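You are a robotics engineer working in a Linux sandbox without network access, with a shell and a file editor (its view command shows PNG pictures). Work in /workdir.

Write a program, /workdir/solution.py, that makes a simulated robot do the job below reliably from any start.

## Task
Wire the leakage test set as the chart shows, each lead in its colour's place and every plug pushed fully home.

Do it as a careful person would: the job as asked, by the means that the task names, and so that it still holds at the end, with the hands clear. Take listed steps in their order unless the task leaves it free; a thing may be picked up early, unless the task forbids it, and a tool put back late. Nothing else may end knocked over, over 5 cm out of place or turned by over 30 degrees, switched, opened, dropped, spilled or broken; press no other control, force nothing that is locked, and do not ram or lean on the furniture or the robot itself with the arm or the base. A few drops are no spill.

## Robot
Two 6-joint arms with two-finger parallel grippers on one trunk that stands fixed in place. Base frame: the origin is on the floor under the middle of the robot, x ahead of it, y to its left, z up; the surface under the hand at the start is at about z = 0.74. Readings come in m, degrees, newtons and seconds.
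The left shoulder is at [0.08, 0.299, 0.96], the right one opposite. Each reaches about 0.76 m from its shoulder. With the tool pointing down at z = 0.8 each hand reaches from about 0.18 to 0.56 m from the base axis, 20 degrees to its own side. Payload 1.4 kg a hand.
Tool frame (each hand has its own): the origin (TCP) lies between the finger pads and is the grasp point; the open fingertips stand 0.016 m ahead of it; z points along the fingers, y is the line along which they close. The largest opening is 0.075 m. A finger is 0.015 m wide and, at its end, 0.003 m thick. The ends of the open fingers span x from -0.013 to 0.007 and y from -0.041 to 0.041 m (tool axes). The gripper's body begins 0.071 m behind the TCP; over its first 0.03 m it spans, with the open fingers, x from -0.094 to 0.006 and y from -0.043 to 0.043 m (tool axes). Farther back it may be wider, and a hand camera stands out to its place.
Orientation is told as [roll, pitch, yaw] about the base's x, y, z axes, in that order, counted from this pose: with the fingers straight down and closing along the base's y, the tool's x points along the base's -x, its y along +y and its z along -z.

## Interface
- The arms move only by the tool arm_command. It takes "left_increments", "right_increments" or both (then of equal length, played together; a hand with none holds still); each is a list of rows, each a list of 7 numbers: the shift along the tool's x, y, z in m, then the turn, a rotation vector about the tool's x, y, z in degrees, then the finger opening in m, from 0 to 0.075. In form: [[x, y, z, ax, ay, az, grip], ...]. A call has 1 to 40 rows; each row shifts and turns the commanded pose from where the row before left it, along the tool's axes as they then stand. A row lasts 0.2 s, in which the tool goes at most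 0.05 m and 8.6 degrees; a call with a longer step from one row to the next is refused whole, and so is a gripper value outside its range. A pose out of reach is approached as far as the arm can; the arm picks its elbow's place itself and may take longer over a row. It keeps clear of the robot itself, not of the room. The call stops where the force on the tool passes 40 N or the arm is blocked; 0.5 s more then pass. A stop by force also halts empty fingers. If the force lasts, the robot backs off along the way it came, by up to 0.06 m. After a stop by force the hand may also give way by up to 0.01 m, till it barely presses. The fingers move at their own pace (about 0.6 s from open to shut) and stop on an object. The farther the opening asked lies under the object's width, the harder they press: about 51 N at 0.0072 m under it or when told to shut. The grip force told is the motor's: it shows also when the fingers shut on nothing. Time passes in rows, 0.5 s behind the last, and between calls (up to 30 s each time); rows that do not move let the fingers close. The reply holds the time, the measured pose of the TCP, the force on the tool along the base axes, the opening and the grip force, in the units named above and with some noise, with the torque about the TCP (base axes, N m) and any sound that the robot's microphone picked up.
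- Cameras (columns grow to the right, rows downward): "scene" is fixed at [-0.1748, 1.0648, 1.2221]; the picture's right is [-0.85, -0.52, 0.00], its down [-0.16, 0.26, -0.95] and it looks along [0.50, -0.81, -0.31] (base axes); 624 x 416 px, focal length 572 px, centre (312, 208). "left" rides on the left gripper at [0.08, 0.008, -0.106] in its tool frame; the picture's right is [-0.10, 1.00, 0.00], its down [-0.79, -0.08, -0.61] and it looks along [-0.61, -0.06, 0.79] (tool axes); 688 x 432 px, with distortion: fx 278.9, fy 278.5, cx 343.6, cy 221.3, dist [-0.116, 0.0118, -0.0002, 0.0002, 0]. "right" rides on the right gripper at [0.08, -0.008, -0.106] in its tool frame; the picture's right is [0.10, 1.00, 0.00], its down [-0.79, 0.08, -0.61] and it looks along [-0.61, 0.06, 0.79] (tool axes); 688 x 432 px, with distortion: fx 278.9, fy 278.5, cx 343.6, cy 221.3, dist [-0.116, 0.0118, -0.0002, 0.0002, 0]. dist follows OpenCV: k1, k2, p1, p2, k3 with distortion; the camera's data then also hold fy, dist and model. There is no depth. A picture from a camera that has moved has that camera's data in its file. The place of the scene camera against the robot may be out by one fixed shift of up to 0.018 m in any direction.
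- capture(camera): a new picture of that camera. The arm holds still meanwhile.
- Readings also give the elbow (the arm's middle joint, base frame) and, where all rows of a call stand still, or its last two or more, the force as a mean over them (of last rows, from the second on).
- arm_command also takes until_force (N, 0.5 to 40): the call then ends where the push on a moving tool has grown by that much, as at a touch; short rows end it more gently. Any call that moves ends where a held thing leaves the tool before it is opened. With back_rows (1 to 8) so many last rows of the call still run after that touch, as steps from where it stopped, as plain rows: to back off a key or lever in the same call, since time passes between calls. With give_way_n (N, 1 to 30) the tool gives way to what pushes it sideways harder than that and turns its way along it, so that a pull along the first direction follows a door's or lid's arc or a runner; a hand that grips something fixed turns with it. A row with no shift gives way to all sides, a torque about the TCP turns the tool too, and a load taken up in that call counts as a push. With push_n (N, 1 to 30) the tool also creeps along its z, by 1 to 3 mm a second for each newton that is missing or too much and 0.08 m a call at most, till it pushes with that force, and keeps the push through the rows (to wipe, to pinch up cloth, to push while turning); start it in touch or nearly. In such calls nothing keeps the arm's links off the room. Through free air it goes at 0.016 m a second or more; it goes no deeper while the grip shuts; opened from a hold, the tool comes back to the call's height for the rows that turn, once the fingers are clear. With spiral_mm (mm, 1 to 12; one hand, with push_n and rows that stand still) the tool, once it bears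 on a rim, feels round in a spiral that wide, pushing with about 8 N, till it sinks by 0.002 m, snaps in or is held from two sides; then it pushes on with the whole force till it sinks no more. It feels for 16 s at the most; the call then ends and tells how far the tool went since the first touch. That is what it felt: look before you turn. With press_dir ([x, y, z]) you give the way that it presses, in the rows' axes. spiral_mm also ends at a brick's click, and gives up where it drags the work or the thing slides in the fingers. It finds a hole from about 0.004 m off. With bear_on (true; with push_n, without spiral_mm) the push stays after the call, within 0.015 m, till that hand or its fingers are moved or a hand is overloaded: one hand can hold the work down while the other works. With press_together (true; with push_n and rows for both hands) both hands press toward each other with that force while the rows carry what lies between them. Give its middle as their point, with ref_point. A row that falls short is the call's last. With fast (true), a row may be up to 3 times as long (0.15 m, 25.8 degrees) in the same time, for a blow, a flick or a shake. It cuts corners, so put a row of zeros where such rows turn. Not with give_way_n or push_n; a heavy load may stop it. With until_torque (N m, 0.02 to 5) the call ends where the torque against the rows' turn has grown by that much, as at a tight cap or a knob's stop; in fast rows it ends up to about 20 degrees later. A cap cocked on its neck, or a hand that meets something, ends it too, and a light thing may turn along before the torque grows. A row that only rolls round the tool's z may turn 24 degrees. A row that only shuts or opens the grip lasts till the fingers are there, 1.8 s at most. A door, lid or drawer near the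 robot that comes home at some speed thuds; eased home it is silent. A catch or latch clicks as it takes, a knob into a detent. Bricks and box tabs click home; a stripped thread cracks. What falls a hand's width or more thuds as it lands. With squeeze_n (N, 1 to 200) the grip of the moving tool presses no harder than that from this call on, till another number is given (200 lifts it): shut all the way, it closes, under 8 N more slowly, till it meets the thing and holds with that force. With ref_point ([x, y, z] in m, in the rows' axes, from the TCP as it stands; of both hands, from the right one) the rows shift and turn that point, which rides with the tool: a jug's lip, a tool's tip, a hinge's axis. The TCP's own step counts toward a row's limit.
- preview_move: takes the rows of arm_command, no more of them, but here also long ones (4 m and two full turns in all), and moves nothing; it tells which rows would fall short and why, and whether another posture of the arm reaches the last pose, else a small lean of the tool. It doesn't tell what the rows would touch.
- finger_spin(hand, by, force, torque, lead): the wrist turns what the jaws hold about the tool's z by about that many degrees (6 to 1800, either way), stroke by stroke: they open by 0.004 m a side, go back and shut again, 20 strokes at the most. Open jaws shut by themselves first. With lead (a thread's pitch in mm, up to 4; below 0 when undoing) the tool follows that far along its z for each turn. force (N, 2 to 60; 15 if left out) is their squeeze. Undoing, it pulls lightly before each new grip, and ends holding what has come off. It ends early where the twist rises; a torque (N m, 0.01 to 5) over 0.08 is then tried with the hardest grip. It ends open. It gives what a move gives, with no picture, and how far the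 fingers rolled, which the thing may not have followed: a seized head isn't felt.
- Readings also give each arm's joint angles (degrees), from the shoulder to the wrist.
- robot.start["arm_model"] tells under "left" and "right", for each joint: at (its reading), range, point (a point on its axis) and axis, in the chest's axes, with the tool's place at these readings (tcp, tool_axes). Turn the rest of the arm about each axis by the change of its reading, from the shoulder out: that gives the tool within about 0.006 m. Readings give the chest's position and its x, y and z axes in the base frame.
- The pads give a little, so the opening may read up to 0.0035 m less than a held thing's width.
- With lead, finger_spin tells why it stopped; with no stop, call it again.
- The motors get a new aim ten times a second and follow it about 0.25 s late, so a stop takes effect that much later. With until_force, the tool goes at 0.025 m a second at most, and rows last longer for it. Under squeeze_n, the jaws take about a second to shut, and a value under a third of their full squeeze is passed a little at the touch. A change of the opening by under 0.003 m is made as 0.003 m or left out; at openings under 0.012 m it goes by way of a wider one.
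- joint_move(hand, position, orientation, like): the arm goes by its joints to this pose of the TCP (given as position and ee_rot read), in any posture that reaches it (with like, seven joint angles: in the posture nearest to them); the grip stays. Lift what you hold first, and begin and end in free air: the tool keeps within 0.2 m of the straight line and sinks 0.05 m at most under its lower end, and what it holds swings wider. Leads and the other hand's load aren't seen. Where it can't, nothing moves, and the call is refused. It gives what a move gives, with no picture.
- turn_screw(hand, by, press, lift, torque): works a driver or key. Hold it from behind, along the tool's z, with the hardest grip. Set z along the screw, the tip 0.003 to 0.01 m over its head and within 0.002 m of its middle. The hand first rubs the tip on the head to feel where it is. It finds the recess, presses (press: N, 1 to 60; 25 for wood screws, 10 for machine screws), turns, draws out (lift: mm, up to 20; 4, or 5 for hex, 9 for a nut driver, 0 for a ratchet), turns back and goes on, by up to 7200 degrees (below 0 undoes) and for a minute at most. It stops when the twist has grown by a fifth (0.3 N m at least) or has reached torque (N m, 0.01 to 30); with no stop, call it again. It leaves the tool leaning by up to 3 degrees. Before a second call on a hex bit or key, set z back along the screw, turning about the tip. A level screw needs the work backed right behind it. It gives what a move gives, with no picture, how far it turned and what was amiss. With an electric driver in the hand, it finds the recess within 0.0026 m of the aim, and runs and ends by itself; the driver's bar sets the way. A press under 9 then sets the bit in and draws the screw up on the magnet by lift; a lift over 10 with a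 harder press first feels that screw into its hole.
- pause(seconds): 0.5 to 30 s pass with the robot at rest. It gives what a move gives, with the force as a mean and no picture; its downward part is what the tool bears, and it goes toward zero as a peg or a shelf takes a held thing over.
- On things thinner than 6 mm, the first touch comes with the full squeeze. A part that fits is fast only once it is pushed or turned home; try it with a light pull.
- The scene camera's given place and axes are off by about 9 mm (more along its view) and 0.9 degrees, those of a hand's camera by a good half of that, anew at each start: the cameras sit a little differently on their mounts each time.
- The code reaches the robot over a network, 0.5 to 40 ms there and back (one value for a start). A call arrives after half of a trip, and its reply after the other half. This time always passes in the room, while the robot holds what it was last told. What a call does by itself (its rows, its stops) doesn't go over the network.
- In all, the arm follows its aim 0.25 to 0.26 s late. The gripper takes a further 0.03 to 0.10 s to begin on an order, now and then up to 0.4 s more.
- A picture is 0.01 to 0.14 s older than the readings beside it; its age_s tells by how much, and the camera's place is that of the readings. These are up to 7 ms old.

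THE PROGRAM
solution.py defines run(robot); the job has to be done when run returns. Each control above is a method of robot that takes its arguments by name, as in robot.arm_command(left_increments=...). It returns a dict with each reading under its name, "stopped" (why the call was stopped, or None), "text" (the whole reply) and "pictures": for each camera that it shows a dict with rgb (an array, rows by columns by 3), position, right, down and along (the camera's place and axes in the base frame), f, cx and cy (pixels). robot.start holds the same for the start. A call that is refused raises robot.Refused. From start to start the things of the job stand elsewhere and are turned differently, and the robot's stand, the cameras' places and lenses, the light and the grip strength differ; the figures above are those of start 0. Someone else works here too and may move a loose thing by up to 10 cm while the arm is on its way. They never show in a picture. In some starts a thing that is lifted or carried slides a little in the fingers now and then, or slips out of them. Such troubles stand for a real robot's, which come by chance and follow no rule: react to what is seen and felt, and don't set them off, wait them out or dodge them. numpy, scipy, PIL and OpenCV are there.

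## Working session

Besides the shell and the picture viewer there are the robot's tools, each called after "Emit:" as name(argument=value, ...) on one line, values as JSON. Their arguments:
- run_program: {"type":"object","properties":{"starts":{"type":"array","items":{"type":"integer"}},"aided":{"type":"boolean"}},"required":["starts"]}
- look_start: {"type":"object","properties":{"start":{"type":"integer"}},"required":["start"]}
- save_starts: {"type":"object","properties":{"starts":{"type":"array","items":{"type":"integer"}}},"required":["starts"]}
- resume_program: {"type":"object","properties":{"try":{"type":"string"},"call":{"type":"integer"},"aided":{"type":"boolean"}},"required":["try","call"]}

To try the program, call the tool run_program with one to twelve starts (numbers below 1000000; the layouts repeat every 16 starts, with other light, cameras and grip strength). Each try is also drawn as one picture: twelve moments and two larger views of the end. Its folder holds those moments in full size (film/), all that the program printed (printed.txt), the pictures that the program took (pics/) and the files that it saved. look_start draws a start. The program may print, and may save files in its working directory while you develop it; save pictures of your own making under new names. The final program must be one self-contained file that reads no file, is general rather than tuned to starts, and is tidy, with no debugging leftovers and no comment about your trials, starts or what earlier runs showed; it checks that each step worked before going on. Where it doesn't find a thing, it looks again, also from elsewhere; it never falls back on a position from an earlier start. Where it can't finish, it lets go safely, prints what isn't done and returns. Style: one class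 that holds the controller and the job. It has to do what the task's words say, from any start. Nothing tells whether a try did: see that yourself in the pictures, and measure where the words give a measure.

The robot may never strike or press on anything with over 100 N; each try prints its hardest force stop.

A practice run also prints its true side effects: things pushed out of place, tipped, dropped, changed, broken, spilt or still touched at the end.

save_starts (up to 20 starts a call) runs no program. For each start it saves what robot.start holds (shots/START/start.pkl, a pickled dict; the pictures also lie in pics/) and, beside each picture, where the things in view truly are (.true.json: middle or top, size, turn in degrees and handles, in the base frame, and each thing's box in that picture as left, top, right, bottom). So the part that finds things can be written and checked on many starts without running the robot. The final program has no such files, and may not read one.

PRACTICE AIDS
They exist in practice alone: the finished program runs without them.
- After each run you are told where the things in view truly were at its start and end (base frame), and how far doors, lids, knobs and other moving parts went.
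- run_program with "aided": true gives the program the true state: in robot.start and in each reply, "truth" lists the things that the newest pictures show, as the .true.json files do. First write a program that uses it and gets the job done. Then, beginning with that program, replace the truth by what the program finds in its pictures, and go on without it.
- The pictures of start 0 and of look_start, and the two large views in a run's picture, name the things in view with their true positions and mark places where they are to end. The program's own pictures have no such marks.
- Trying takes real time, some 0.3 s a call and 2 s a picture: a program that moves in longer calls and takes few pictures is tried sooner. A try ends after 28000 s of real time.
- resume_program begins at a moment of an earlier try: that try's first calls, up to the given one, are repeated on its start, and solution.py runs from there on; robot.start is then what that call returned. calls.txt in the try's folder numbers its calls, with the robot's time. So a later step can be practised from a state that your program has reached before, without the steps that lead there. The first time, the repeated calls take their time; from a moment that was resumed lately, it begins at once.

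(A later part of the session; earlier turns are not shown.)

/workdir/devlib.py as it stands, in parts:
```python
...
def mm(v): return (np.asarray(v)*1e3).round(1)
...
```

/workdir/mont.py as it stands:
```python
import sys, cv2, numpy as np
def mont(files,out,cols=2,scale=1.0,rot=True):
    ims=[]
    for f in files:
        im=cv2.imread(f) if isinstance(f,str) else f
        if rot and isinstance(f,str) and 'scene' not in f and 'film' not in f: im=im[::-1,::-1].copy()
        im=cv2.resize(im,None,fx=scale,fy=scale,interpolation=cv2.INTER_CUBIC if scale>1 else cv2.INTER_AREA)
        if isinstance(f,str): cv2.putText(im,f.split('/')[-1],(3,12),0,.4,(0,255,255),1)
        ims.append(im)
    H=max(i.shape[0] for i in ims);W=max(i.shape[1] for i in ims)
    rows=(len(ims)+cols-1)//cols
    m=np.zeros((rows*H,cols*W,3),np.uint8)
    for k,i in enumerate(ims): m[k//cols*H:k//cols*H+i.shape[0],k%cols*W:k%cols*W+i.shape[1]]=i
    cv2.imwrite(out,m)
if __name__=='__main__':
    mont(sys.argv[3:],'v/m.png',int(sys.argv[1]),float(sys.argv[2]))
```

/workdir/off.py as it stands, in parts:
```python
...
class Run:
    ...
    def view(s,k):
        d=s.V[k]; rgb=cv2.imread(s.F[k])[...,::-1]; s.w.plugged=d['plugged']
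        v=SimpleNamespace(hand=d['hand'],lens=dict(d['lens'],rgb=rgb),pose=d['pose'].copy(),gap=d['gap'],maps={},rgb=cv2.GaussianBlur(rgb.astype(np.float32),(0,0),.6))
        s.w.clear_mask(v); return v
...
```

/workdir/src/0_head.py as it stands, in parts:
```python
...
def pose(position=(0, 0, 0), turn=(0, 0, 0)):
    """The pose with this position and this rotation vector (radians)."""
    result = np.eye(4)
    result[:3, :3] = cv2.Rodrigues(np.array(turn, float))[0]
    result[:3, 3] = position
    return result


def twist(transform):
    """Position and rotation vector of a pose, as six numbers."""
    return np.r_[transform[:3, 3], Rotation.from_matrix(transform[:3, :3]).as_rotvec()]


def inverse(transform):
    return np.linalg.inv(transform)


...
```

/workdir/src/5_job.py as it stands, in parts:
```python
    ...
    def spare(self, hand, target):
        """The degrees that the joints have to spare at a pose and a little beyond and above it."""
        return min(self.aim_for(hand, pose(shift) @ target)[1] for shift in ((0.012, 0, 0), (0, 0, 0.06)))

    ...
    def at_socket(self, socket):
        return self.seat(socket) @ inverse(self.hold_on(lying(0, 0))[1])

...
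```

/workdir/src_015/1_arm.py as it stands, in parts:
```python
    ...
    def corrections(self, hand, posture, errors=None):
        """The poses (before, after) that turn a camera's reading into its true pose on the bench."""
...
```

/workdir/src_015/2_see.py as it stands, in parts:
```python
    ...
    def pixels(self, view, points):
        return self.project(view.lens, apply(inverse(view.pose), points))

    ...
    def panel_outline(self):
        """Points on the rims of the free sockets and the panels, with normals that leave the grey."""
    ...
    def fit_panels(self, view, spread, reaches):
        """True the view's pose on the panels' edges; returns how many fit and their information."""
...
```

```bash
cd /workdir; sed -n 311,610p src/5_job.py; cat devlib.py full.py sm.py lg.sh
```

```text
            aim = self.as_seen(view, target @ inverse(seen))
            self.move(hand, aim, step=0.008)
            self.settle(hand, aim, (0.0015, 0.0005, 0.0005))

    def press(self, hand, held, gap):
        """Push the held plug straight in, ever harder, and rock it where it sticks.  The soft joints are
        wound up so that their force acts along the pin.  Returns how deep the pin got, whether it went
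        into the hole and whether it snapped home."""
        start, origin = self.posture(hand, self.joint_reading(hand)), self.where(hand)
        bench = pose(turn=(0, 0, self.errors[3]))[:3, :3]
        tip = start.tool[:3, 3] + bench @ (apply(origin @ held, [PIN_TIP, 0, 0]) - apply(origin, -FINGERTIPS))
        jacobian = np.c_[np.cross(start.axes, tip - start.points), start.axes].T
        command, aside = start.tool, np.array([0.0, 0.0, -1.5])

        def lean(travel, force, pitch=0, yaw=0):
            nonlocal command
            joints = np.linalg.solve(jacobian, np.r_[bench[:, 0] * travel, bench @ np.radians([0, pitch, yaw])])
            joints += jacobian[:3].T @ bench @ (aside * min(1, force / 8) + [force, 0, 0]) / STIFFNESS
            aim = self.posture(hand, start.joints + np.degrees(joints)).tool
            stopped = self.play(hand, self.rows_between(hand, command, aim, 0.012) + self.still(hand, 3))
            command = self.posture(hand, self.joint_reading(hand)).tool if stopped else aim
            return stopped

        depth, depths, entered, snapped = max(0.002, -gap), {}, False, False
        log = []  # dev
        for force, pitch, yaw in PUSHES:
            stopped = lean(gap + depth + FLEX * force, force, pitch, yaw)
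            depths[force] = self.where(hand)[0, 3] - origin[0, 3] - gap - FLEX * force
            log.append("%d/%d/%d:%.1f(%.0f,%.0f,%.0f)" % (force, pitch, yaw, depths[force] * 1e3, *self.reading[hand + "_ft_force"]))  # dev
            if stopped or snapped:
                entered = not stopped
                break
            depth = depths[force] if force else depth
            snapped = "snap" in str(self.reading.get("heard"))
            entered = entered or force == 12 and (depth > 0.011 or depth - depths[4] > 0.003)
            if force >= 12 and not (entered or snapped):
                break
            if force >= 7:
                aside[1:] += 0.4 * (bench.T @ self.reading[hand + "_ft_force"])[1:]
        print("   press", *log, snapped)
        if entered or snapped:
            lean(gap + depth, 1.5)
        else:
            lean(gap + depth - 0.002, 0)
        return depth, entered, snapped

    def insert(self, hand, socket, held, anchor):
        """Take the held plug to its socket and push it in; returns whether it was left there."""
        before = pose((-PIN_LENGTH - 0.018, 0, 0)) @ self.seat(socket)
        if not self.carry(hand, held, before, anchor):
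            return False
        for offset in np.array([[0, 0, 0], [0, 0, 0], [0, 0, 0.002], [0, 0, -0.002]]):
            seen, gap = self.line_up(hand, socket, held, offset)
            if seen is None:
                return False
            depth, entered, snapped = self.press(hand, seen, gap)
            if snapped or entered and self.see_held(self.look(hand), seen) is not None:
                return True
            if not entered and abs(depth - 0.0025) > 0.002:
                held = held @ pose((np.clip(0.0025 - depth, -0.005, 0.005), 0, 0))
            self.shift(hand, (-0.018 - max(0, depth), 0, 0))
            if not self.holds_plug(hand):
                return True
        return False

    def hand_for(self, socket):
        """The hand to work at a socket: the one in use if it reaches well."""
        spare = {hand: self.spare(hand, self.at_socket(socket)) for hand in HANDS}
        return self.working if spare[self.working] > 8 else max(spare, key=spare.get)

    def look_at(self, socket, aside=0.0):
        """A picture of a socket and its neighbours from close above."""
        hand = self.hand_for(socket)
        self.use(hand)
        self.grip[hand] = 0.024
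        self.travel(hand, pose((-0.01, aside, 0.06)) @ self.at_socket(socket))
        return self.look(hand)

    def standing_out(self, view, socket):
        """How far the plug in this socket is from home, or None if the picture shows none there."""
        fits = []
        for start in (0, -0.004, -0.008, -0.012):
            guess = pose((start, 0, 0)) @ self.seat(socket)
            plug, share = self.fit_plug([view], self.chart[socket], guess, SEATED, (3, 2, 2), in_hand=True)
            fits.append((share, self.seat(socket)[0, 3] - plug[0, 3]))
        print("   out", socket, np.round(fits, 4).tolist())
        share, out = max(fits)
        return out if share > 0.55 else None

    def push_home(self, view, socket, out):
        """Take hold of a plug that stands out of its socket and push it in."""
        hand, held = view.hand, self.hold_on(lying(0, 0))[1]
        grasp = self.as_seen(view, pose((-out, 0, 0)) @ self.at_socket(socket))
        self.move(hand, pose((0, 0, 0.02)) @ grasp, step=0.01)
        self.settle(hand, pose((0, 0, 0.02)) @ grasp, 0.0015)
        self.move(hand, grasp, step=0.005)
        self.settle(hand, grasp, (0.0015, 0.0007, 0.0015))
        self.set_grip(hand, 0.0)
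        if self.holds_plug(hand):
            self.press(hand, held, out - PIN_LENGTH)
        self.let_go(hand)

    def secure(self, socket):
        """See that the plug in this socket is fully home, or strike it off the list if it has come out."""
        out = None
        for aside in (0.0, 0.025, -0.025, 0.0):
            view = self.look_at(socket, aside)
            out = self.standing_out(view, socket)
            self.note("in", self.chart[socket], self.seat(socket), 0)
            if out is not None:
                if out < HOME:
                    return True
                self.push_home(view, socket, out)
        if out is None:
            del self.plugged[socket]
        return False

    def inspect(self):
        """Check all plugs once more; returns the sockets that are not as they should be."""
        faulty = [socket for socket in range(10) if socket not in self.plugged]
        groups = [(0, 1), (2, 3), (4, 5, 6), (7, 8, 9)]
        for group in groups if self.working == "left" else groups[::-1]:
            view = self.look_at(group[1], SOCKET_Y[list(group)].mean() - SOCKET_Y[group[1]])
            for socket in set(group) & set(self.plugged):
                out = self.standing_out(view, socket)
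                if (out is None or out >= HOME) and not self.secure(socket):
                    faulty.append(socket)
        return sorted(faulty)

    # ---------------------------------------------------------------- the job

    def read_chart(self):
        for hand in (self.working, *HANDS):
            self.use(hand)
            readings = []
            for x, y, z, tilt in ((-0.04, 0.03, 0.26, 58), (0.0, 0.08, 0.27, 56), (-0.1, 0.0, 0.26, 60), (-0.06, 0.12, 0.3, 55)):
                target = hand_pose((x, y, z), 0, tilt)
                if self.spare(hand, target) > 5:
                    self.travel(hand, target, step=0.04)
                    readings.append(self.chart_colours(self.snap(hand)))
                    if readings[-1] and readings.count(readings[-1]) == 2:
                        return readings[-1]
        raise self.Stuck("the chart cannot be read")

    def sockets_of(self, colour):
        return [socket for socket in range(10) if self.chart[socket] == colour]

    def open_sockets(self, colour):
        return [socket for socket in self.sockets_of(colour) if socket not in self.plugged]

    def locate(self, colour):
        """Find the loose plugs of a lead, first where they were last seen, then all along the bench.
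        Returns them and the pictures that show them."""
        wanted, best, shown = len(self.open_sockets(colour)), [], []
        places = []
        if self.loose[colour]:
            x, y = np.mean([plug.pose[:2, 3] for plug in self.loose[colour]], 0)
            places = [(np.clip(x + 0.12, -0.07, 0.03), y)]
        for x, y in places + [(0, SOCKET_Y[self.sockets_of(colour)].mean()), (0.03, 0.17), (-0.05, 0.09), (0.03, 0),
                              (-0.05, -0.09), (0.03, -0.17), (-0.06, 0.2), (-0.06, -0.2)]:
            views = self.overview(y, x)
            plugs = self.find_plugs(views, colour)
            for plug in plugs:
                plug.score *= 0.6 ** sum(np.linalg.norm((plug.pose - other.pose)[:3, 3]) < 0.012 for other in self.mistaken)
                plug.score *= 0.5 if abs(plug.pose[1, 3]) > 0.275 else 1
            plugs = self.distinct(plugs)[:wanted]
            for plug in plugs:
                self.note("found", colour, plug.pose, plug.score)
            if plugs and (not best or plugs[0].score > best[0].score):
                best, shown = plugs, views
            if best and best[0].score > 0.42:
                break
        if not best:
            raise self.Stuck("no loose %s plug is to be seen" % colour)
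        self.loose[colour] = [plug for plug in best if plug.score > min(0.42, 0.7 * best[0].score)]
        return self.loose[colour], shown

    @staticmethod
    def pair_up(plugs, sockets):
        """Which plug goes into which socket next: the plug on the sockets' side, and into the farther
        socket unless that drags the other plug along."""
        side = np.sign(SOCKET_Y[sockets].mean() - np.mean([plug.pose[1, 3] for plug in plugs]))
        plugs = sorted(plugs, key=lambda plug: -side * plug.pose[1, 3])
        sockets = sorted(sockets, key=lambda socket: -side * SOCKET_Y[socket])
        drags = abs(SOCKET_Y[sockets[0]] - plugs[-1].pose[1, 3]) > 0.34
        return plugs[0], sockets[-1 if drags else 0]

    def choose_grasp(self, plug, socket):
        """The hand, turn and tilt with which to take a plug, and whether it can go straight to this socket."""
        options = []
        for hand, turn, tilt in itertools.product(HANDS, (0, 15, -15, 30, -30, 180), (TILT, 14, 0)):
            grasp = self.hold_on(plug.pose, turn, tilt)[0]
            spare = self.spare(hand, grasp)
            if spare > 4 and self.clearance(grasp, 0.026) > 0.001:
                spare_there = 0 if socket is None else self.spare(hand, self.at_socket(socket))
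                direct = turn != 180 and tilt == TILT and spare_there > 8
                worth = 100 * direct - min(abs(turn), 40) + 0.2 * tilt + 0.5 * min(spare, spare_there if direct else 30, 30)
                options.append((worth + 3 * (hand == self.working), hand, turn, tilt, direct))
        if not options:
            raise self.Stuck("a %s plug lies out of reach" % plug.colour)
        return max(options)[1:]

    def advance(self, colour):
        """Take one of a lead's loose plugs into its socket, or at least to a better place."""
        plugs, views = self.locate(colour)
        plug, socket = self.pair_up(plugs, self.open_sockets(colour))
        hand, turn, tilt, direct = self.choose_grasp(plug, socket)
        print(colour, socket, hand, turn, tilt, direct)  # dev
        self.use(hand)
        if not direct:
            views = views + self.overview(self.middle(), -0.05)
        held = self.pick(hand, plug, turn, tilt)
        if held is None:
            return
        near, taker, anchor = plug.pose[:2, 3], hand, self.anchor(plug)
        if self.lift(hand, colour, held):
            near, taker, self.ways_tried = (-0.12, SOCKET_Y[socket]), self.hand_for(socket), []
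            if not direct:
                self.carry(hand, held, pose((0, 0, 0.03)) @ self.free_spot(views, hand, held, plug, near, taker), anchor)
            elif self.insert(hand, socket, held, anchor):
                self.plugged[socket], self.loose[colour] = colour, [twin for twin in plugs if twin is not plug]
                self.let_go(hand)
                self.secure(socket)
                return
        if self.reading[hand + "_finger_gap"] > 0.007:
            plug.pose = self.free_spot(views, hand, held, plug, near, taker)
            self.lay_down(hand, held, plug.pose)
            self.note("laid", colour, plug.pose, 0)
        else:
            self.let_go(hand)

    def make_room(self, colour):
        """Slide this lead's plugs out of the space over which earlier leads will hang."""
        for _ in range(3):
            if not self.covered(self.loose[colour], self.order):
                return
            plugs, views = self.locate(colour)
            for plug in self.covered(plugs, self.order):
                hand, turn, tilt, _ = self.choose_grasp(plug, None)
                spot = self.free_spot(views, hand, self.hold_on(plug.pose, turn, tilt)[1], plug, plug.pose[:2, 3], hand, colour)
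                if np.linalg.norm((spot - plug.pose)[:2, 3]) > 0.02:
                    break
            else:
                return
            print(colour, None, hand, turn, tilt, False)  # dev
            held = self.pick(hand, plug, turn, tilt)
            if held is not None:
                plug.pose, self.ways_tried = spot, []
                self.slide_to(hand, held, spot)
                self.note("laid", colour, plug.pose, 0)

    def plug_in(self, colour):
        """Plug in what is loose of this lead."""
        for _ in range(7):
            if self.open_sockets(colour):
                self.advance(colour)

    def attempt(self, step, *arguments):
        """Run one step of the job; if it gets stuck, tell why and put down what the hand holds."""
        try:
            return step(*arguments)
        except (self.Stuck, self.robot.Refused) as reason:
            print("Put off:", reason)
        hand = self.working
        if self.grip[hand] == 0 and self.holds_plug(hand):
            here = self.where(hand)
            self.lay_down(hand, self.hold_on(lying(0, 0))[1], lying(min(here[0, 3], -0.09), here[1, 3], facing(here)))
        return None

    def prepare(self):
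        """Calibrate both hands, read the chart, find the leads and choose their order."""
        for hand in ("right", "left"):
            self.use(hand)
            self.survey(hand)
        self.chart = self.read_chart()
        found = {colour: [] for colour in HUES}
        for y in (0.13, -0.13):
            views = self.overview(y)
            for colour in HUES:
                found[colour] += self.find_plugs(views, colour)
        for colour in HUES:
            self.loose[colour] = self.distinct(found[colour], 0.42)[:2]
        plugs = sum(self.loose.values(), [])
        self.order = list(min(itertools.permutations(HUES),
                              key=lambda order: len(self.covered(plugs, order)) + 1.5 * (order != tuple(HUES))))

    def wire(self):
        """Plug the leads in and check them; returns the sockets that are not done."""
        for colour in self.order[::-1]:
            self.attempt(self.make_room, colour)
        for _ in range(3):
            for colour in self.order:
                self.attempt(self.plug_in, colour)
            faulty = self.inspect()
            if not faulty:
                break
        return faulty
import pickle,time,numpy as np,cv2,os
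np.set_printoptions(suppress=True,precision=4,linewidth=170)
def source(parts=None):
    import glob
    return ''.join(open(f).read() for f in sorted(glob.glob('/workdir/src/*.py')) if parts is None or f.split('/')[-1][0] in parts)
class Spy:
    """logs calls of the robot"""
    def __init__(s,r): s.r=r; s.start=r.start; s.Refused=r.Refused; s.n=0; s.truth=r.start.get('truth'); s.log=[]; s.last=r.start
    def __getattr__(s,name):
        def f(**kw):
            o=getattr(s.r,name)(**kw); s.n+=1
            if o.get('truth'): s.truth=o['truth']
            if 'clock' in o: s.last=o
            if o.get('stopped'): print('   [stop]',s.n,o['stopped'].split('(the readings')[0].split('; the comm')[0])
            if 'out of reach' in o.get('text',''): print('   [short]',s.n,o['text'].split('out of reach')[1].split('\n')[0][-90:])
            ex={k:v for k,v in o.items() if not k.startswith(('left','right','chest')) and k not in('text','pictures','truth','clock','stopped','taken')}
            ex={k:v for k,v in ex.items() if not k.startswith('stop')}
            if ex: print('   [extra]',s.n,ex)
            return o
        return f
def mm(v): return (np.asarray(v)*1e3).round(1)
def revive(cls,robot,path):
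    r=Spy(robot); w=cls.__new__(cls); w.__dict__.update(pickle.load(open(path,'rb'))); w.robot=r; w.reading=r.pause(seconds=.5); return r,w
def dev_class(G):
    """subclass that logs views and compares with the truth"""
    B=G['LeakageSetWiring']; apply=G['apply']; heading=G['heading']
    class Dev(B):
        views=[]
        def snap(s,hand):
            v=B.snap(s,hand); Dev.views.append(dict(hand=hand,pose=v.pose,gap=v.gap,n=s.robot.n,plugged=dict(s.plugged),truth=s.robot.truth,tips=s.fingertips[hand],lens={k:x for k,x in v.lens.items() if k!='rgb'})); return v
        def look(s,hand):
            v=B.look(s,hand); Dev.views[-1]['pose']=v.pose; return v
        def play(s,hand,rows,**o):
            st=B.play(s,hand,rows,**o); import sys as _s
            f=_s._getframe(1); names=[]
            while f and f.f_code.co_name not in('run',): names.append(f.f_code.co_name); f=f.f_back
            h=s.where(hand)
            print(s.robot.n,'%.1f'%s.reading['clock'],hand[0],'<'.join(names[:4]),len(rows),mm(h[:3,3]),np.round(s.reading[hand+'_ft_force']).astype(int),'g%.1f'%(1e3*s.reading[hand+'_finger_gap']),str(st)[:12] if st else '',file=open('trace.txt','a'))
            return st
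        def locate(s,c):
            s.save('state%d.pkl'%s.robot.n); s.dump(); s.count=getattr(s,'count',0)+1
            if s.count>getattr(s,'limit',24): raise RuntimeError('limit')
            return B.locate(s,c)
        def origin(s):
            return np.array([min((.49,.54),key=lambda x:abs(x-s.errors[0])),min((-.072,-.022,.028,.078,.128,.178),key=lambda y:abs(y-s.errors[1])),.74])
        def note(s,tag,colour,p,val):
            t=''
            T=[t for t in (s.robot.truth or []) if t['name']==colour+' banana plug']
            if T:
                c=apply(p,[.0085,0,0]); k=min(T,key=lambda t:np.linalg.norm(t['centre']-s.origin()-c))
                t=' err %s %.0f tilt %s'%(mm(c-(k['centre']-s.origin())),(np.degrees(heading(p))-k['yaw']+45)%90-45,k['tilt'])
            print(' %s %s n%d p%d %s h%.0f p%.1f q%.3f gap%.1f%s'%(tag,colour,s.robot.n,len(Dev.views)-1,mm(p[:3,3]),np.degrees(heading(p)),np.degrees(np.arcsin(p[2,0])),val,1e3*s.reading[s.working+'_finger_gap'],t))
        def save(s,name='state.pkl'):
            pickle.dump({k:v for k,v in s.__dict__.items() if k not in('robot','reading')},open(name,'wb'))
        def dump(s):
            s.save('end.pkl')
            pickle.dump(Dev.views,open('views.pkl','wb'))
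    return Dev
import sys,traceback,time; sys.path.insert(0,'/workdir')
from devlib import *
exec(source())
def run(robot):
    t0=time.time(); r=Spy(robot); w=dev_class(globals())(r); f=None
    try:
        w.prepare(); print(w.chart,w.order,r.n)
        f=w.wire(); w.park(w.working)
    except Exception: traceback.print_exc(file=sys.stdout)
    w.dump(); import resource; print('real',round(time.time()-t0),round(time.process_time()),resource.getrusage(0).ru_maxrss>>10); print(' '*3000,'faulty',f)
"""compact summary of runs: python3 sm.py PREFIX"""
import sys,glob,re,numpy as np
for d in sorted(glob.glob('/workdir/runs/'+sys.argv[1]+'*')):
    print('==',d.split('/')[-1]); out=''
    for l in open(d+'/printed.txt'):
        l=re.sub(r'\s+',' ',l).replace('[ ','[').strip(); w=l.split()
        if not w: continue
        err=re.search(r'err \[(.*?)\] (\S+) tilt (\S+)',l); e=[float(x) for x in err.group(1).split()] if err else None
        q=re.search(r' q(\S+)',l); n=re.search(r' n(\d+) p(\d+)',l); h=re.search(r' h(\S+) p',l)
        if w[0] in('red','green','yellow','blue','black'): print(out) if out else 0; out='%s %s %s t%s/%s%s'%(w[0],w[1],w[2][0],w[3],w[4],'' if w[5]=='True' else ' VIA')
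        elif w[0]=='hover': out+=' n%s p%s h%s q%.2f'%(n.group(1),n.group(2),h.group(1),float(q.group(1)))+(' ERR%s'%e if e and np.linalg.norm(e)>3 else '')+(' tilt'+err.group(3) if err and abs(float(err.group(3))-90)>2 else '')
        elif w[0]=='shut': g=float(re.search(r'gap(\S+)',l).group(1)); out+=' GAP%.0f'%g if abs(g-13.2)>1.2 else ''
        elif w[0]=='hidden': out+=' HID'+'/'.join(w[1:]) if float(w[1])>.08 or float(w[2])>.25 or float(w[3])<.45 else ''
        elif w[0]=='slide': out+=' SL%s/%s'%(w[1],w[2]) if abs(float(w[1]))>2 or float(w[2])>.15 else ''
        elif w[0]=='laid': out+=' laid'+re.search(r'\[.*?\]',l).group(0)
        elif w[0]=='[short]': out+=' SHORT'+w[1]
        elif w[0]=='near': last=e
        elif w[0]=='stand': last=None
        elif w[0]=='press':
            k=re.findall(r'(\d+)/\S+?:(\S+?)\(',l); out+=' |%s F%s/%d d%s%s'%(' '.join('%.0f'%x for x in last) if last else '',k[-1][0],len(k),k[-1][1],'' if w[-1]=='True' else ' NOSNAP'); last=None
        elif w[0]=='out':
            s,o=max(eval(l[l.index('['):])); out+=' OUT%s:%.2f/%.1f'%(w[1],s,o*1e3) if s<.7 or o>.001 else ''
        elif w[0]=='[stop]': out+=' STOP%s(%s)'%(w[1],' '.join(w[8:])[-28:])
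        elif w[0]=='found': 
            if e and np.linalg.norm(e)>6 and float(q.group(1))>.5: out+=' FALSE:%s p%s q%.2f'%(w[1],n.group(2),float(q.group(1)))
        elif w[0] in('first','flat','way','seen','lifted','in','[extra]'): 
            if w[0]=='[extra]' and 'snap' not in l: out+=' '+l[8:60]
        else: print(out) if out else 0; out=l[:200]
    print(out)
grep -v "^ *$" runs/$1*/printed.txt | grep -v "extra.*snap" | sed -e 's/np.float64//g' -e 's/  */ /g' -e 's/\[ /[/g' | cut -c1-${2:-200}
```

```bash
cd /workdir; cat off.py t19.py pv.py; ls runs; bash lg.sh 018_start16 220 | tail -40
```

```text
"""offline access to a run's views"""
import pickle,glob,sys,time,numpy as np,cv2
from devlib import *
from mont import mont
from pv import files
exec(source())
class Run:
    def __init__(s,run):
        s.dir=sorted(glob.glob(f'/workdir/runs/{run}*'))[0]; s.V=pickle.load(open(s.dir+'/views.pkl','rb')); s.F=files(run)[-len(s.V):]
        s.w=w=LeakageSetWiring.__new__(LeakageSetWiring); w.__dict__.update(pickle.load(open(s.dir+'/end.pkl','rb')))
        s.o=np.array([min((.49,.54),key=lambda x:abs(x-w.errors[0])),min((-.072,-.022,.028,.078,.128,.178),key=lambda y:abs(y-w.errors[1])),.74])
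    def view(s,k):
        d=s.V[k]; rgb=cv2.imread(s.F[k])[...,::-1]; s.w.plugged=d['plugged']
        v=SimpleNamespace(hand=d['hand'],lens=dict(d['lens'],rgb=rgb),pose=d['pose'].copy(),gap=d['gap'],maps={},rgb=cv2.GaussianBlur(rgb.astype(np.float32),(0,0),.6))
        s.w.clear_mask(v); return v
    def truth(s,k,colour):
        return [pose(np.array(t['centre'])-s.o,(0,0,np.radians(t['yaw']+90)))@pose(turn=(0,np.radians(90-t['tilt']),0))@pose((-.0085,0,0)) for t in (s.V[k]['truth'] or []) if t['name']==colour+' banana plug']
    def centres(s,k,colour):
        return [np.array(t['centre'])-s.o for t in (s.V[k]['truth'] or []) if t['name']==colour+' banana plug']
    def crop(s,v,plugs,at,size=(110,100),z=4,text='',img=None):
        im=np.asarray(v.lens['rgb'])[...,::-1] if img is None else img
        im=cv2.resize((255*(im/255.)**.7).astype(np.uint8),None,fx=z,fy=z,interpolation=cv2.INTER_CUBIC)
        for p,c in zip(plugs,((255,0,255),(0,255,255),(255,255,0))):
            for u in s.w.pixels(v,apply(p,s.w.plug_outline(apply(inverse(p),v.pose[:3,3]))[0])): cv2.circle(im,tuple(np.round((u+.5)*z-.5).astype(int)),1,c,-1)
        u=s.w.pixels(v,at)*z; cr=cv2.getRectSubPix(im,(size[0]*z,size[1]*z),tuple(map(float,u)))[::-1,::-1].copy()
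        cv2.putText(cr,text,(2,14),0,.5,(0,255,255),1); return cr
from off import *
import os
def out2(self,view,socket,rolls,spread):
    fits=[]
    for start,roll in itertools.product((0,-.004,-.008,-.012),rolls):
        guess=pose((start,0,0))@self.seat(socket)@pose(turn=(roll,0,0))
        plug,share=self.fit_plug([view],self.chart[socket],guess,spread,(3,2,2),in_hand=True)
        fits.append((share,self.seat(socket)[0,3]-plug[0,3],np.degrees(twist(plug)[3])))
    return max(fits)
R=[];ims=[]
for d in sorted(sum([glob.glob('/workdir/runs/'+a+'*') for a in sys.argv[1:]],[])):
    if not os.path.exists(d+'/views.pkl') or os.path.getsize(d+'/views.pkl')<1000: continue
    r=Run(d.split('/')[-1]); w=r.w
    for k,V in enumerate(r.V):
        h=V['pose']@V['tips']
        if not(.09<h[2,3]<.107 and -.05<h[0,3]<-.03 and .02<V['gap']<.028 and V['truth']): continue
        v=r.view(k)
        for s in range(10):
            if abs(SOCKET_Y[s]-h[1,3])>.05 or (w.chart[s] not in('black','blue')): continue
            cs=[c for c in r.centres(k,w.chart[s]) if abs(c[1]-SOCKET_Y[s])<.004 and abs(c[2]-.04)<.004]
            t=-.008-cs[0][0] if cs else np.nan
            a=out2(w,v,s,(0,),SEATED); b=out2(w,v,s,(0,.4,-.4,.785),(.005,.0005,.0003,.2,.015,.03))
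            R.append((d[-7:],k,s,t,a,b))
            if cs and (a[0]<.62 or abs(b[1]-t)>.0012) or (not cs and b[0]>.4):
                print(d[-7:],k,s,'true %.1f  old %.2f %.1f  new %.2f %.1f roll %.0f'%(t*1e3,a[0],a[1]*1e3,b[0],b[1]*1e3,b[2]))
                ims.append(r.crop(v,[pose((-b[1],0,0))@w.seat(s)@pose(turn=(np.radians(b[2]),0,0))],w.seat(s)[:3,3],size=(60,70),z=3,text='%s %d'%(d[-7:],k)))
print(len(R),sum(np.isnan(x[3]) for x in R)); mont(ims[:32],'v/m.png',8)
"""python3 pv.py RUN COLS SCALE k...  -> montage of the k-th snaps"""
import sys,glob,cv2,numpy as np
from mont import mont
def files(run): return [f for f in sorted(glob.glob(sorted(glob.glob(f'/workdir/runs/{run}*'))[0]+'/pics/*.png'),key=lambda f:int(f.split('/')[-1].split('_')[0])) if not f.split('/')[-1].startswith('000') and 'scene' not in f]
if __name__=='__main__':
    F=files(sys.argv[1]); ims=[]
    for k in sys.argv[4:]:
        im=cv2.imread(F[int(k)])[::-1,::-1]
        im=np.ascontiguousarray((255*(im/255.)**.8).astype(np.uint8)); cv2.putText(im,'p'+k,(3,22),0,.7,(0,255,255),2); ims.append(im)
    mont(ims,'v/m.png',int(sys.argv[2]),float(sys.argv[3]))
002_start1
003_start1
003_start13
003_start6
004_start1
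005_start1
006_start1
007_start1
008_start1
009_start1
010_start1
011_start1
012_start1
013_start1
014_start1
014_start3
014_start7
014_start8
015_start1
015_start17
015_start21
015_start23
015_start24
015_start5
015_start7
015_start8
016_start1
017_start0
017_start15
017_start18
018_start10
018_start16
018_start31
018_start34
018_start4
018_start9
019_start1
 [short] 608 row 1 (row 1: joint 4 at its end (1 is at the shoulder); short by 0.021 m and 1.0 degrees)
 found blue n609 p163 [16.3 -211.4 7. ] h-0 p-0.0 q0.310 gap74.9 err [32.8 -5.5 -33. ] 16 tilt 90
 found blue n614 p165 [16.5 -259.4 7.1] h-4 p-0.1 q0.213 gap74.9 err [33. -54. -33.] 12 tilt 90
 found blue n618 p167 [15.4 -259. 7. ] h-5 p-0.7 q0.313 gap74.9 err [31.9 -53.8 -33.1] 11 tilt 90
 found blue n622 p169 [10.5 -244. 7.1] h3 p0.1 q0.401 gap74.9 err [27. -37.6 -32.9] 19 tilt 90
 [short] 629 row 3 (row 3: joint 4 at its end (1 is at the shoulder); short by 0.018 m and 2.0 degrees)
 [short] 630 row 1 (row 1: joint 4 at its end (1 is at the shoulder); short by 0.009 m and 1.0 degrees)
 found blue n635 p175 [19.5 -248. 7.1] h1 p0.6 q0.453 gap74.9 err [36. -41.9 -32.8] 17 tilt 90
Put off: a blue plug lies out of reach
 out 0 [[0.8052, -0.0004], [0.8442, -0.0003], [0.4675, 0.0066], [0.5195, 0.0114]]
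 out 1 [[0.7632, -0.0005], [0.75, -0.0004], [0.3684, 0.0059], [0.3553, 0.0094]]
 out 2 [[1.0, -0.0001], [1.0, -0.0], [0.6447, 0.0019], [0.4868, 0.0068]]
 out 3 [[0.7763, 0.0001], [0.7895, 0.0002], [0.3816, 0.0069], [0.3553, 0.0083]]
 out 4 [[0.5658, 0.0002], [0.4416, 0.0048], [0.4416, 0.0055], [0.4079, 0.0114]]
 out 5 [[0.9737, -0.0003], [0.9737, -0.0003], [0.5584, 0.0031], [0.4416, 0.0091]]
 out 6 [[0.863, -0.0002], [0.8378, -0.0002], [0.4521, 0.0053], [0.411, 0.0098]]
 out 8 [[0.9385, 0.0004], [0.9333, 0.0007], [0.5263, 0.0074], [0.5132, 0.0104]]
 out 7 [[0.9194, 0.0], [0.8871, 0.0001], [0.4194, 0.0048], [0.2969, 0.0114]]
 [short] 651 row 4 (row 4: joint 4 at its end (1 is at the shoulder); short by 0.023 m and 0.0 degrees)
 [short] 652 row 1 (row 1: joint 4 at its end (1 is at the shoulder); short by 0.021 m and 0.0 degrees)
 found blue n653 p183 [21.5 -211.9 7.1] h2 p0.3 q0.352 gap74.9 err [38. -5.6 -32.8] 18 tilt 90
 found blue n658 p185 [17. -259.3 7.1] h-3 p0.1 q0.214 gap74.9 err [33.4 -53.8 -32.9] 13 tilt 90
 found blue n662 p187 [16.6 -258.4 7.1] h-3 p-0.1 q0.350 gap74.9 err [33.1 -52.8 -33. ] 13 tilt 90
 found blue n666 p189 [10.1 -244. 7.1] h2 p0.1 q0.391 gap74.9 err [26.6 -37.7 -32.9] 18 tilt 90
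 [short] 673 row 3 (row 3: joint 4 at its end (1 is at the shoulder); short by 0.036 m and 3.0 degrees)
 [short] 674 row 1 (row 1: joint 4 at its end (1 is at the shoulder); short by 0.02 m and 2.0 degrees)
 [short] 675 row 1 (row 1: joint 4 at its end (1 is at the shoulder); short by 0.009 m and 1.0 degrees)
 found blue n680 p195 [3.3 -236.9 7. ] h3 p0.3 q0.442 gap74.9 err [19.8 -30.5 -32.9] 19 tilt 90
Put off: a blue plug lies out of reach
 out 0 [[0.8571, -0.0003], [0.8553, -0.0002], [0.4935, 0.0078], [0.5325, 0.0103]]
 out 1 [[0.7237, -0.0004], [0.4211, 0.0058], [0.3947, 0.0057], [0.3553, 0.0088]]
 out 2 [[1.0, -0.0], [1.0, 0.0], [0.5789, 0.0041], [0.4868, 0.0066]]
 out 3 [[0.76, 0.0001], [0.76, 0.0001], [0.3816, 0.0054], [0.3421, 0.0096]]
 out 4 [[0.6184, 0.0001], [0.5714, 0.0007], [0.4805, 0.0081], [0.4286, 0.0088]]
 out 5 [[0.9605, -0.0002], [0.9737, -0.0002], [0.5325, 0.0036], [0.5, 0.0077]]
 out 6 [[0.863, -0.0001], [0.8767, -0.0001], [0.3836, 0.0068], [0.411, 0.0088]]
 out 8 [[0.9683, 0.0004], [0.9524, 0.0005], [0.5658, 0.006], [0.4868, 0.0075]]
 out 7 [[0.8852, 0.0], [0.8689, 0.0001], [0.4127, 0.0054], [0.3175, 0.0081]]
real 1723 101 233
 faulty [9]
```

```bash
cd /workdir; export OMP_NUM_THREADS=1; cat > t20.py <<'E'
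from off import *
import os
for d in sorted(sum([glob.glob('/workdir/runs/'+a+'*') for a in sys.argv[1:]],[])):
    r=Run(d.split('/')[-1]); w=r.w; n=0
    for k,V in enumerate(r.V):
        if k<20: continue
        h=V['pose']@V['tips']
        v=r.view(k); p0=v.pose.copy()
        c0,_=w.fit_panels(v,np.r_[[.0015]*3,[.005]*3],(2,2)); pa=v.pose.copy()
        best=(0,None)
        for dy in (0,):
            v.pose=pose((0,dy,0))@p0
            c,_=w.fit_panels(v,np.r_[[.004]*3,[.012]*3],(9,6,4,3,2))
            if c>best[0]: best=(c,v.pose.copy())
        n+=1
        if best[0]>c0*1.25+3:
            print(d[-7:],k,V['hand'][0],mm(h[:3,3]),c0,best[0],mm((best[1]@V['tips']-pa@V['tips'])[:3,3]),np.degrees(twist(inverse(pa)@best[1])[3:]).round(1))
    print(d,n)
E
python3 t20.py 018; bash lg.sh 018_start16 220 | grep -n -B12 -A14 "out 9" | head -60
```

```text
start10 139 l [-66.1 219.4  53.4] 35 56 [ 3.9 -0.7  1.9] [-0.1 -0.1 -0.3]
start10 140 l [-75.3 219.5  14.5] 0 45 [ 4.4 -2.5  0.1] [-0.1 -0.2 -0.3]
/workdir/runs/018_start10 167
start16 53 l [-103.2  -74.9    4.9] 0 49 [2.4 2.7 0.3] [-0.1  0.2 -0. ]
start16 60 l [-162.8 -117.2   87.2] 45 140 [ 2.1  1.8 -2.3] [-0.1  0.2  0.4]
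start16 61 l [-109.1 -102.8   54.6] 41 122 [ 2.5  2.2 -1.8] [-0.1  0.2  0.4]
start16 62 l [-111.8 -106.4    6.8] 0 82 [ 3.4  3.6 -0.5] [-0.   0.2  0.4]
start16 63 l [-112.3  -97.9   43.4] 89 127 [-0.3  1.2 -0.5] [-0.2 -0.1  0.4]
start16 96 l [-190.1 -207.1   83.9] 0 57 [ 3.2  3.5 -0.8] [0.1 0.2 0.4]
start16 97 l [-133.9 -195.3   54.4] 0 55 [ 3.8  4.5 -0.6] [-0.1  0.1  0.3]
start16 98 l [-139.2 -197.6    6.2] 0 43 [4.2 3.5 0.3] [0.1 0.  0. ]
start16 99 l [-141.7 -187.4   43.6] 0 51 [ 2.3  3.5 -1.1] [ 0.  -0.   0.2]
start16 125 l [-143.1  183.4   12.8] 0 41 [ 3.7 -1.9 -0.5] [ 0.1 -0.3 -0. ]
start16 131 l [-160.9  225.8   24.7] 0 46 [ 2.3 -3.3 -0.5] [ 0.1 -0.3 -0.1]
start16 151 l [ -40.6 -180.2   94.3] 35 54 [ 4.7 -1.5 -6. ] [-0.2 -0.2 -0.4]
start16 153 l [ -47.3 -197.4   83.9] 0 82 [-4.3  5.2 -4.4] [ 0.5 -0.1  0.5]
/workdir/runs/018_start16 180
start31 81 l [-81.5 -60.5  38.1] 50 77 [-0.8  2.1  0.3] [ 0.  -0.3  0. ]
/workdir/runs/018_start31 131
start34 63 l [-126.1 -132.7   85.9] 43 136 [ 1.9  4.5 -1.6] [0.2 0.6 0. ]
start34 64 l [ -75.3 -106.2   52.5] 22 90 [1.8 2.2 1.8] [0.1 0.4 0.4]
start34 65 l [ -77.5 -109.3    7.3] 0 59 [ 2.7  2.5 -0.4] [0.4 0.2 0.3]
start34 66 l [-82.6 -98.5  46.4] 29 93 [ 2.2  1.5 -1.3] [0.  0.3 0.3]
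start34 132 l [-108.4  206.7    4. ] 0 32 [ 0.9 -2.2  0.7] [ 0.2 -0.1 -0.2]
/workdir/runs/018_start34 138
_start4 131 l [-87.9 226.7  13.5] 0 35 [ 1.9 -1.4  1.5] [ 0.   0.  -0.3]
/workdir/runs/018_start4 127
_start9 82 r [-102.3   -9.     5.6] 32 70 [-1.9 -2.6 -0. ] [ 0.   0.  -0.1]
_start9 103 r [-111.8 -211.5   58. ] 53 80 [ 2.6 -1.1 -1.4] [-0.1 -0.2  0.3]
_start9 105 r [-122.8 -198.9   47. ] 51 86 [ 2.8 -1.1 -1.2] [-0.  -0.2  0.3]
/workdir/runs/018_start9 128
221- slide 1.8 -0.49
222- near blue n536 p145 [-37.8 -204.6 39.5] h0 p-0.2 q0.000 gap12.9 err [-1.3 0.4 0.5] 0 tilt 86
223- slide 1.3 -0.58
224- near blue n542 p146 [-36.9 -205.2 40.2] h0 p0.1 q0.000 gap12.9 err [-1.4 0.9 0.2] -1 tilt 86
225- press 0/0/0:-0.3(-4,2,0) 4/0/0:0.4(-2,-4,0) 7/0/0:0.7(-4,-3,1) 10/0/0:1.1(-9,-0,0) 12/0/0:1.5(-17,5,0) False
226- slide 1.3 -0.49
227- near blue n550 p147 [-53.5 -203.3 38.9] h-0 p-0.1 q0.000 gap12.9 err [-2. 0.7 0.9] 4 tilt 86
228- slide 1.3 -0.44
229- near blue n554 p148 [-38.3 -206.5 41.4] h0 p0.2 q0.000 gap12.9 err [-0.8 0.5 0.4] 0 tilt 86
230- slide 1.3 -0.34
231- near blue n561 p149 [-36.3 -205. 42.7] h0 p0.1 q0.000 gap12.9 err [-0.8 1. 0.7] -1 tilt 86
232- press 0/0/0:0.6(-3,4,-0) 4/0/0:4.7(0,-4,0) 7/0/0:6.2(-10,2,-1) 10/0/0:9.7(-12,2,-1) 12/0/0:10.5(-15,-1,0) 14/0/0:11.2(-10,-7,3) 16/0/0:11.8(-11,-6,2) 18/0/0:12.4(-21,3,-1) 18/-2/0:13.0(-12,-5,3) 18/2/0:14.3(-26,8,-6) 18
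233: out 9 [[0.1316, -0.0006], [0.0, 0.004], [0.0, 0.008], [0.0, 0.012]]
234- in blue n580 p150 [-16. -205.5 40. ] h0 p0.0 q0.000 gap23.9 err [0.5 0.5 -0. ] 16 tilt 90
235: out 9 [[0.2466, -0.0015], [0.3378, 0.0026], [0.2703, 0.0063], [0.2838, 0.0129]]
236- in blue n582 p151 [-16. -205.5 40. ] h0 p0.0 q0.000 gap23.9 err [0.5 0.5 -0. ] 16 tilt 90
237- [short] 583 (row 3: the arm can't take that pose from this posture; short by 0.012 m and 0.0 degrees)
238- [short] 584 (row 1: the arm can't take that pose from this posture; short by 0.011 m and 1.0 degrees)
239: out 9 [[0.0, 0.0], [0.0, 0.004], [0.0, 0.008], [0.0, 0.012]]
240- in blue n585 p152 [-16. -205.5 40. ] h0 p0.0 q0.000 gap23.9 err [0.5 0.5 -0. ] 16 tilt 90
241: out 9 [[0.1558, -0.0064], [0.1039, 0.01], [0.0909, 0.0105], [0.0, 0.012]]
242- in blue n587 p153 [-16. -205.5 40. ] h0 p0.0 q0.000 gap23.9 err [0.5 0.5 -0. ] 16 tilt 90
243- found blue n591 p155 [-9.4 -201.6 7. ] h1 p0.1 q0.456 gap74.9 err [7.1 4.6 -33. ] 17 tilt 90
244-Put off: a blue plug lies out of reach
245- out 0 [[0.8052, -0.0005], [0.8421, -0.0004], [0.4416, 0.0065], [0.4545, 0.0105]]
246- out 1 [[0.7368, -0.0004], [0.3684, 0.0047], [0.3947, 0.0054], [0.3553, 0.0087]]
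247- out 2 [[0.9737, -0.0], [0.961, -0.0001], [0.5921, 0.0037], [0.5921, 0.0055]]
248- out 3 [[0.75, 0.0001], [0.7333, 0.0002], [0.3816, 0.0054], [0.3289, 0.0097]]
249- out 4 [[0.5658, -0.0008], [0.6447, 0.0005], [0.4605, 0.0094], [0.4474, 0.0095]]
250- out 5 [[0.9737, -0.0], [0.9737, 0.0], [0.5584, 0.0028], [0.4805, 0.0078]]
251- out 6 [[0.7808, -0.0002], [0.7838, -0.0001], [0.3562, 0.0062], [0.3378, 0.0113]]
252- out 8 [[0.9355, 0.0005], [0.9677, 0.0006], [0.5132, 0.0081], [0.5132, 0.0105]]
253- out 7 [[0.95, -0.0], [0.9667, 0.0], [0.3906, 0.0069], [0.3871, 0.0078]]
254- [short] 607 row 4 (row 4: joint 4 at its end (1 is at the shoulder); short by 0.023 m and 0.0 degrees)
255- [short] 608 row 1 (row 1: joint 4 at its end (1 is at the shoulder); short by 0.021 m and 1.0 degrees)
```

```bash
cd /workdir; export OMP_NUM_THREADS=1; cat > t21.py <<'E'
from off import *
r=Run(sys.argv[1]); w=r.w; ims=[]
for k in map(int,sys.argv[2:]):
    v=r.view(k); im=np.asarray(v.lens['rgb'])[...,::-1].copy(); im=(255*(im/255.)**.7).astype(np.uint8)
    P,N=w.panel_outline()
    for u in w.pixels(v,P): cv2.circle(im,tuple(np.round(u).astype(int)),1,(255,0,255),-1)
    c=w.fit_panels(v,np.r_[[.004]*3,[.012]*3],(9,6,4,3,2))[0]
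    for u in w.pixels(v,P): cv2.circle(im,tuple(np.round(u).astype(int)),1,(0,255,255),-1)
    im=im[::-1,::-1].copy(); cv2.putText(im,'%d %d'%(k,c),(3,22),0,.7,(0,255,255),2); ims.append(im)
mont(ims,'v/m.png',2)
E
python3 t21.py 018_start16 149 150 151 152
```

```text
(no output)
```

View /workdir/v/m.png

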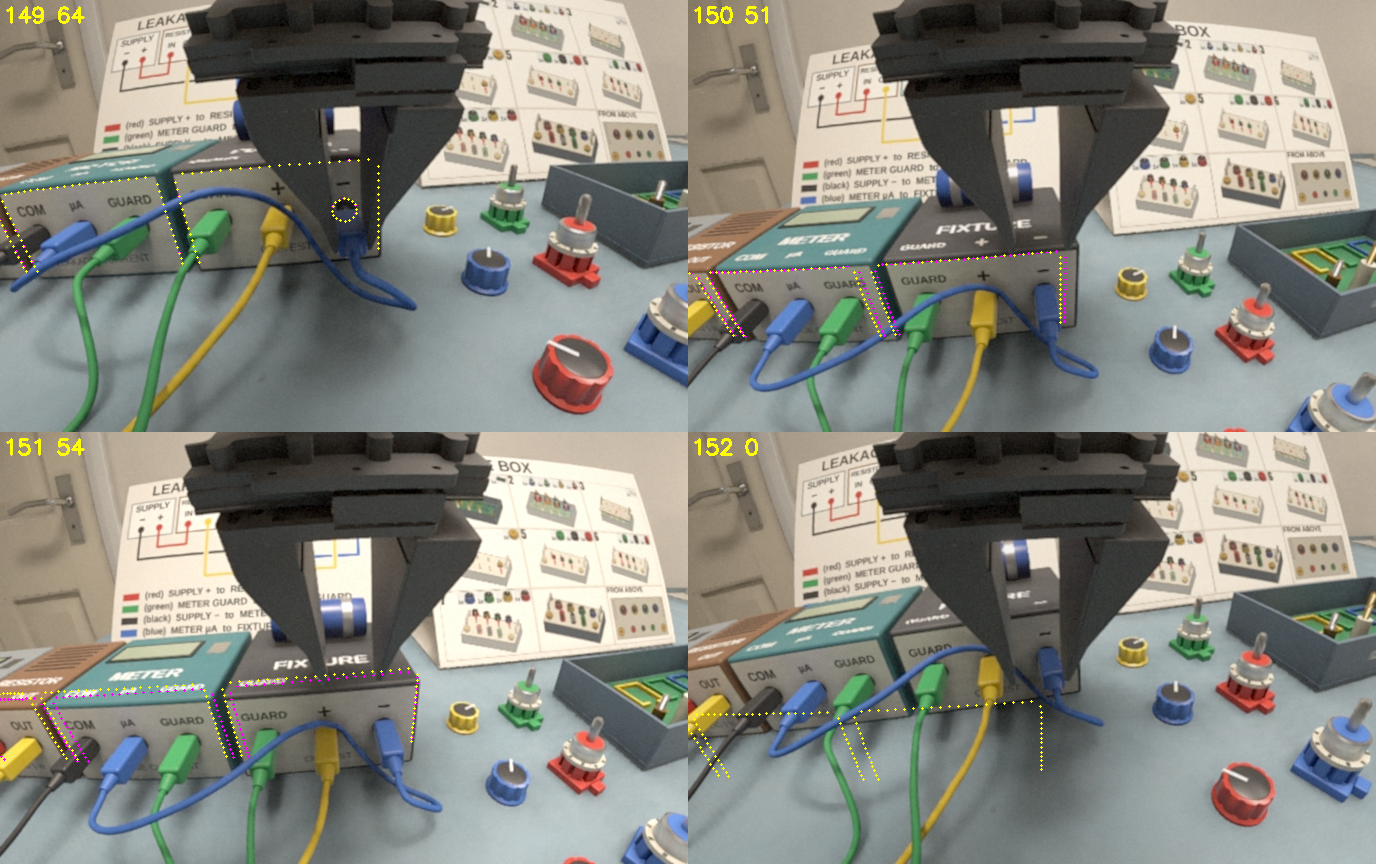

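```bash
cd /workdir; export OMP_NUM_THREADS=1; grep -n "^58[0-7] \|^579" runs/018_start16/trace.txt; cat > t22.py <<'E'
from off import *
r=Run('018_start16'); w=r.w
print(np.array(w.arm['left']['range'])[JOINTS], w.errors[:4])
def ik(self,hand,target):
    posture = self.posture(hand, np.array([0.0, 25.0, 100.0, 40.0, 90.0, 0.0]))
    for _ in range(25):
        before, after = self.corrections(hand, posture)
        aim = inverse(before) @ target @ inverse(self.mount[hand] @ after @ self.fingertips[hand])
        miss = np.r_[aim[:3, 3] - posture.tool[:3, 3], twist(aim @ inverse(posture.tool))[3:]]
        if np.abs(miss).max() < 2e-4: return posture.joints
        jacobian = np.c_[np.cross(posture.axes, posture.tool[:3, 3] - posture.points), posture.axes].T
        step = np.degrees(np.linalg.solve(jacobian.T @ jacobian + 1e-5 * np.eye(6), jacobian.T @ miss))
        posture = self.posture(hand, posture.joints + step * min(1, 25 / np.abs(step).max()))
    return np.zeros(6)
for s in range(10): print(s,round(SOCKET_Y[s]+w.errors[1],3),ik(w,'left',w.at_socket(s)).round(0),round(w.spare('left',w.at_socket(s))),ik(w,'right',w.at_socket(s)).round(0),round(w.spare('right',w.at_socket(s))))
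for x in (.49,.54):
  for y in (-.072,-.022,.028,.078,.128):
    w.errors[:2]=x,y
    print(x,y,[round(w.spare('left',w.at_socket(s))) for s in range(10)],[round(w.spare('right',w.at_socket(s))) for s in range(10)])
E
python3 t22.py
```

```text
429:579 942.2 l follow<move<travel<look_at 4 [ -38.1 -205.9   99.2] [-3  4  0] g23.9 
430:581 943.6 l follow<move<travel<look_at 4 [ -40.8 -180.    96. ] [ 5 -6  0] g23.9 
431:583 944.9 l follow<move<travel<look_at 5 [ -37.3 -221.1  106. ] [-2  2  1] g23.9 out of reach
432:584 945.6 l follow<move<travel<look_at 2 [ -36.4 -223.1  107.6] [-3  3  2] g23.9 out of reach
433:586 947.1 l follow<move<travel<look_at 4 [ -47.3 -196.9   84.3] [ 1 -1 -2] g23.9 
[[-148.  173.]
 [ -88.  118.]
 [   2.  175.]
 [ -88.   88.]
 [   2.  178.]
 [-118.  118.]] [0.5285 0.1428 0.7384 0.0302]
0 0.348 [ -5.  32. 109.   6.  87.  -2.] 69 [0. 0. 0. 0. 0. 0.] -90
1 0.308 [  1.  32. 110.   5.  90.   3.] 69 [0. 0. 0. 0. 0. 0.] -90
2 0.248 [  9.  33. 108.   6.  94.  11.] 70 [0. 0. 0. 0. 0. 0.] -90
3 0.208 [ 15.  35. 105.   8.  96.  16.] 68 [0. 0. 0. 0. 0. 0.] -90
4 0.153 [22. 38. 99. 11. 99. 22.] 65 [0. 0. 0. 0. 0. 0.] -90
5 0.113 [ 27.  41.  94.  15. 102.  26.] 62 [0. 0. 0. 0. 0. 0.] -90
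6 0.073 [ 31.  45.  86.  19. 103.  31.] 58 [ 41.  70.  37.  51. 108.  39.] -90
7 0.017 [ 37.  52.  73.  27. 106.  36.] 50 [ 36.  58.  63.  37. 106.  34.] 40
8 -0.023 [ 40.  59.  60.  34. 107.  39.] 43 [ 32.  52.  74.  31. 105.  31.] 47
9 -0.063 [ 43.  69.  39.  45. 108.  42.] 19 [ 28.  47.  83.  26. 103.  27.] 52
0.49 -0.072 [68, 64, 58, 52, 42, 21, -90, -90, -90, -90] [-90, 31, 45, 50, 57, 60, 63, 65, 63, 62]
0.49 -0.022 [63, 68, 63, 59, 51, 44, 32, -90, -90, -90] [-90, -90, 34, 43, 51, 56, 59, 63, 65, 64]
0.49 0.028 [59, 62, 68, 64, 58, 53, 46, 24, -90, -90] [-90, -90, -90, 30, 43, 49, 54, 60, 63, 65]
0.49 0.078 [57, 59, 64, 68, 64, 59, 54, 44, 32, -90] [-90, -90, -90, -90, 31, 41, 48, 55, 59, 62]
0.49 0.128 [58, 58, 60, 63, 68, 64, 60, 53, 46, 36] [-90, -90, -90, -90, -90, 27, 39, 49, 54, 58]
0.54 -0.072 [63, 60, 52, 45, -90, -90, -90, -90, -90, -90] [-90, -90, 36, 44, 51, 55, 58, 61, 62, 62]
0.54 -0.022 [66, 64, 58, 53, 44, 26, -90, -90, -90, -90] [-90, -90, -90, 33, 44, 50, 54, 58, 60, 62]
0.54 0.028 [69, 67, 63, 59, 52, 46, 34, -90, -90, -90] [-90, -90, -90, -90, 34, 42, 48, 54, 57, 60]
0.54 0.078 [70, 69, 66, 63, 58, 54, 47, 27, -90, -90] [-90, -90, -90, -90, -90, 30, 40, 49, 53, 56]
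0.54 0.128 [70, 70, 68, 67, 63, 59, 55, 46, 35, -90] [-90, -90, -90, -90, -90, -90, 20, 41, 47, 52]
```

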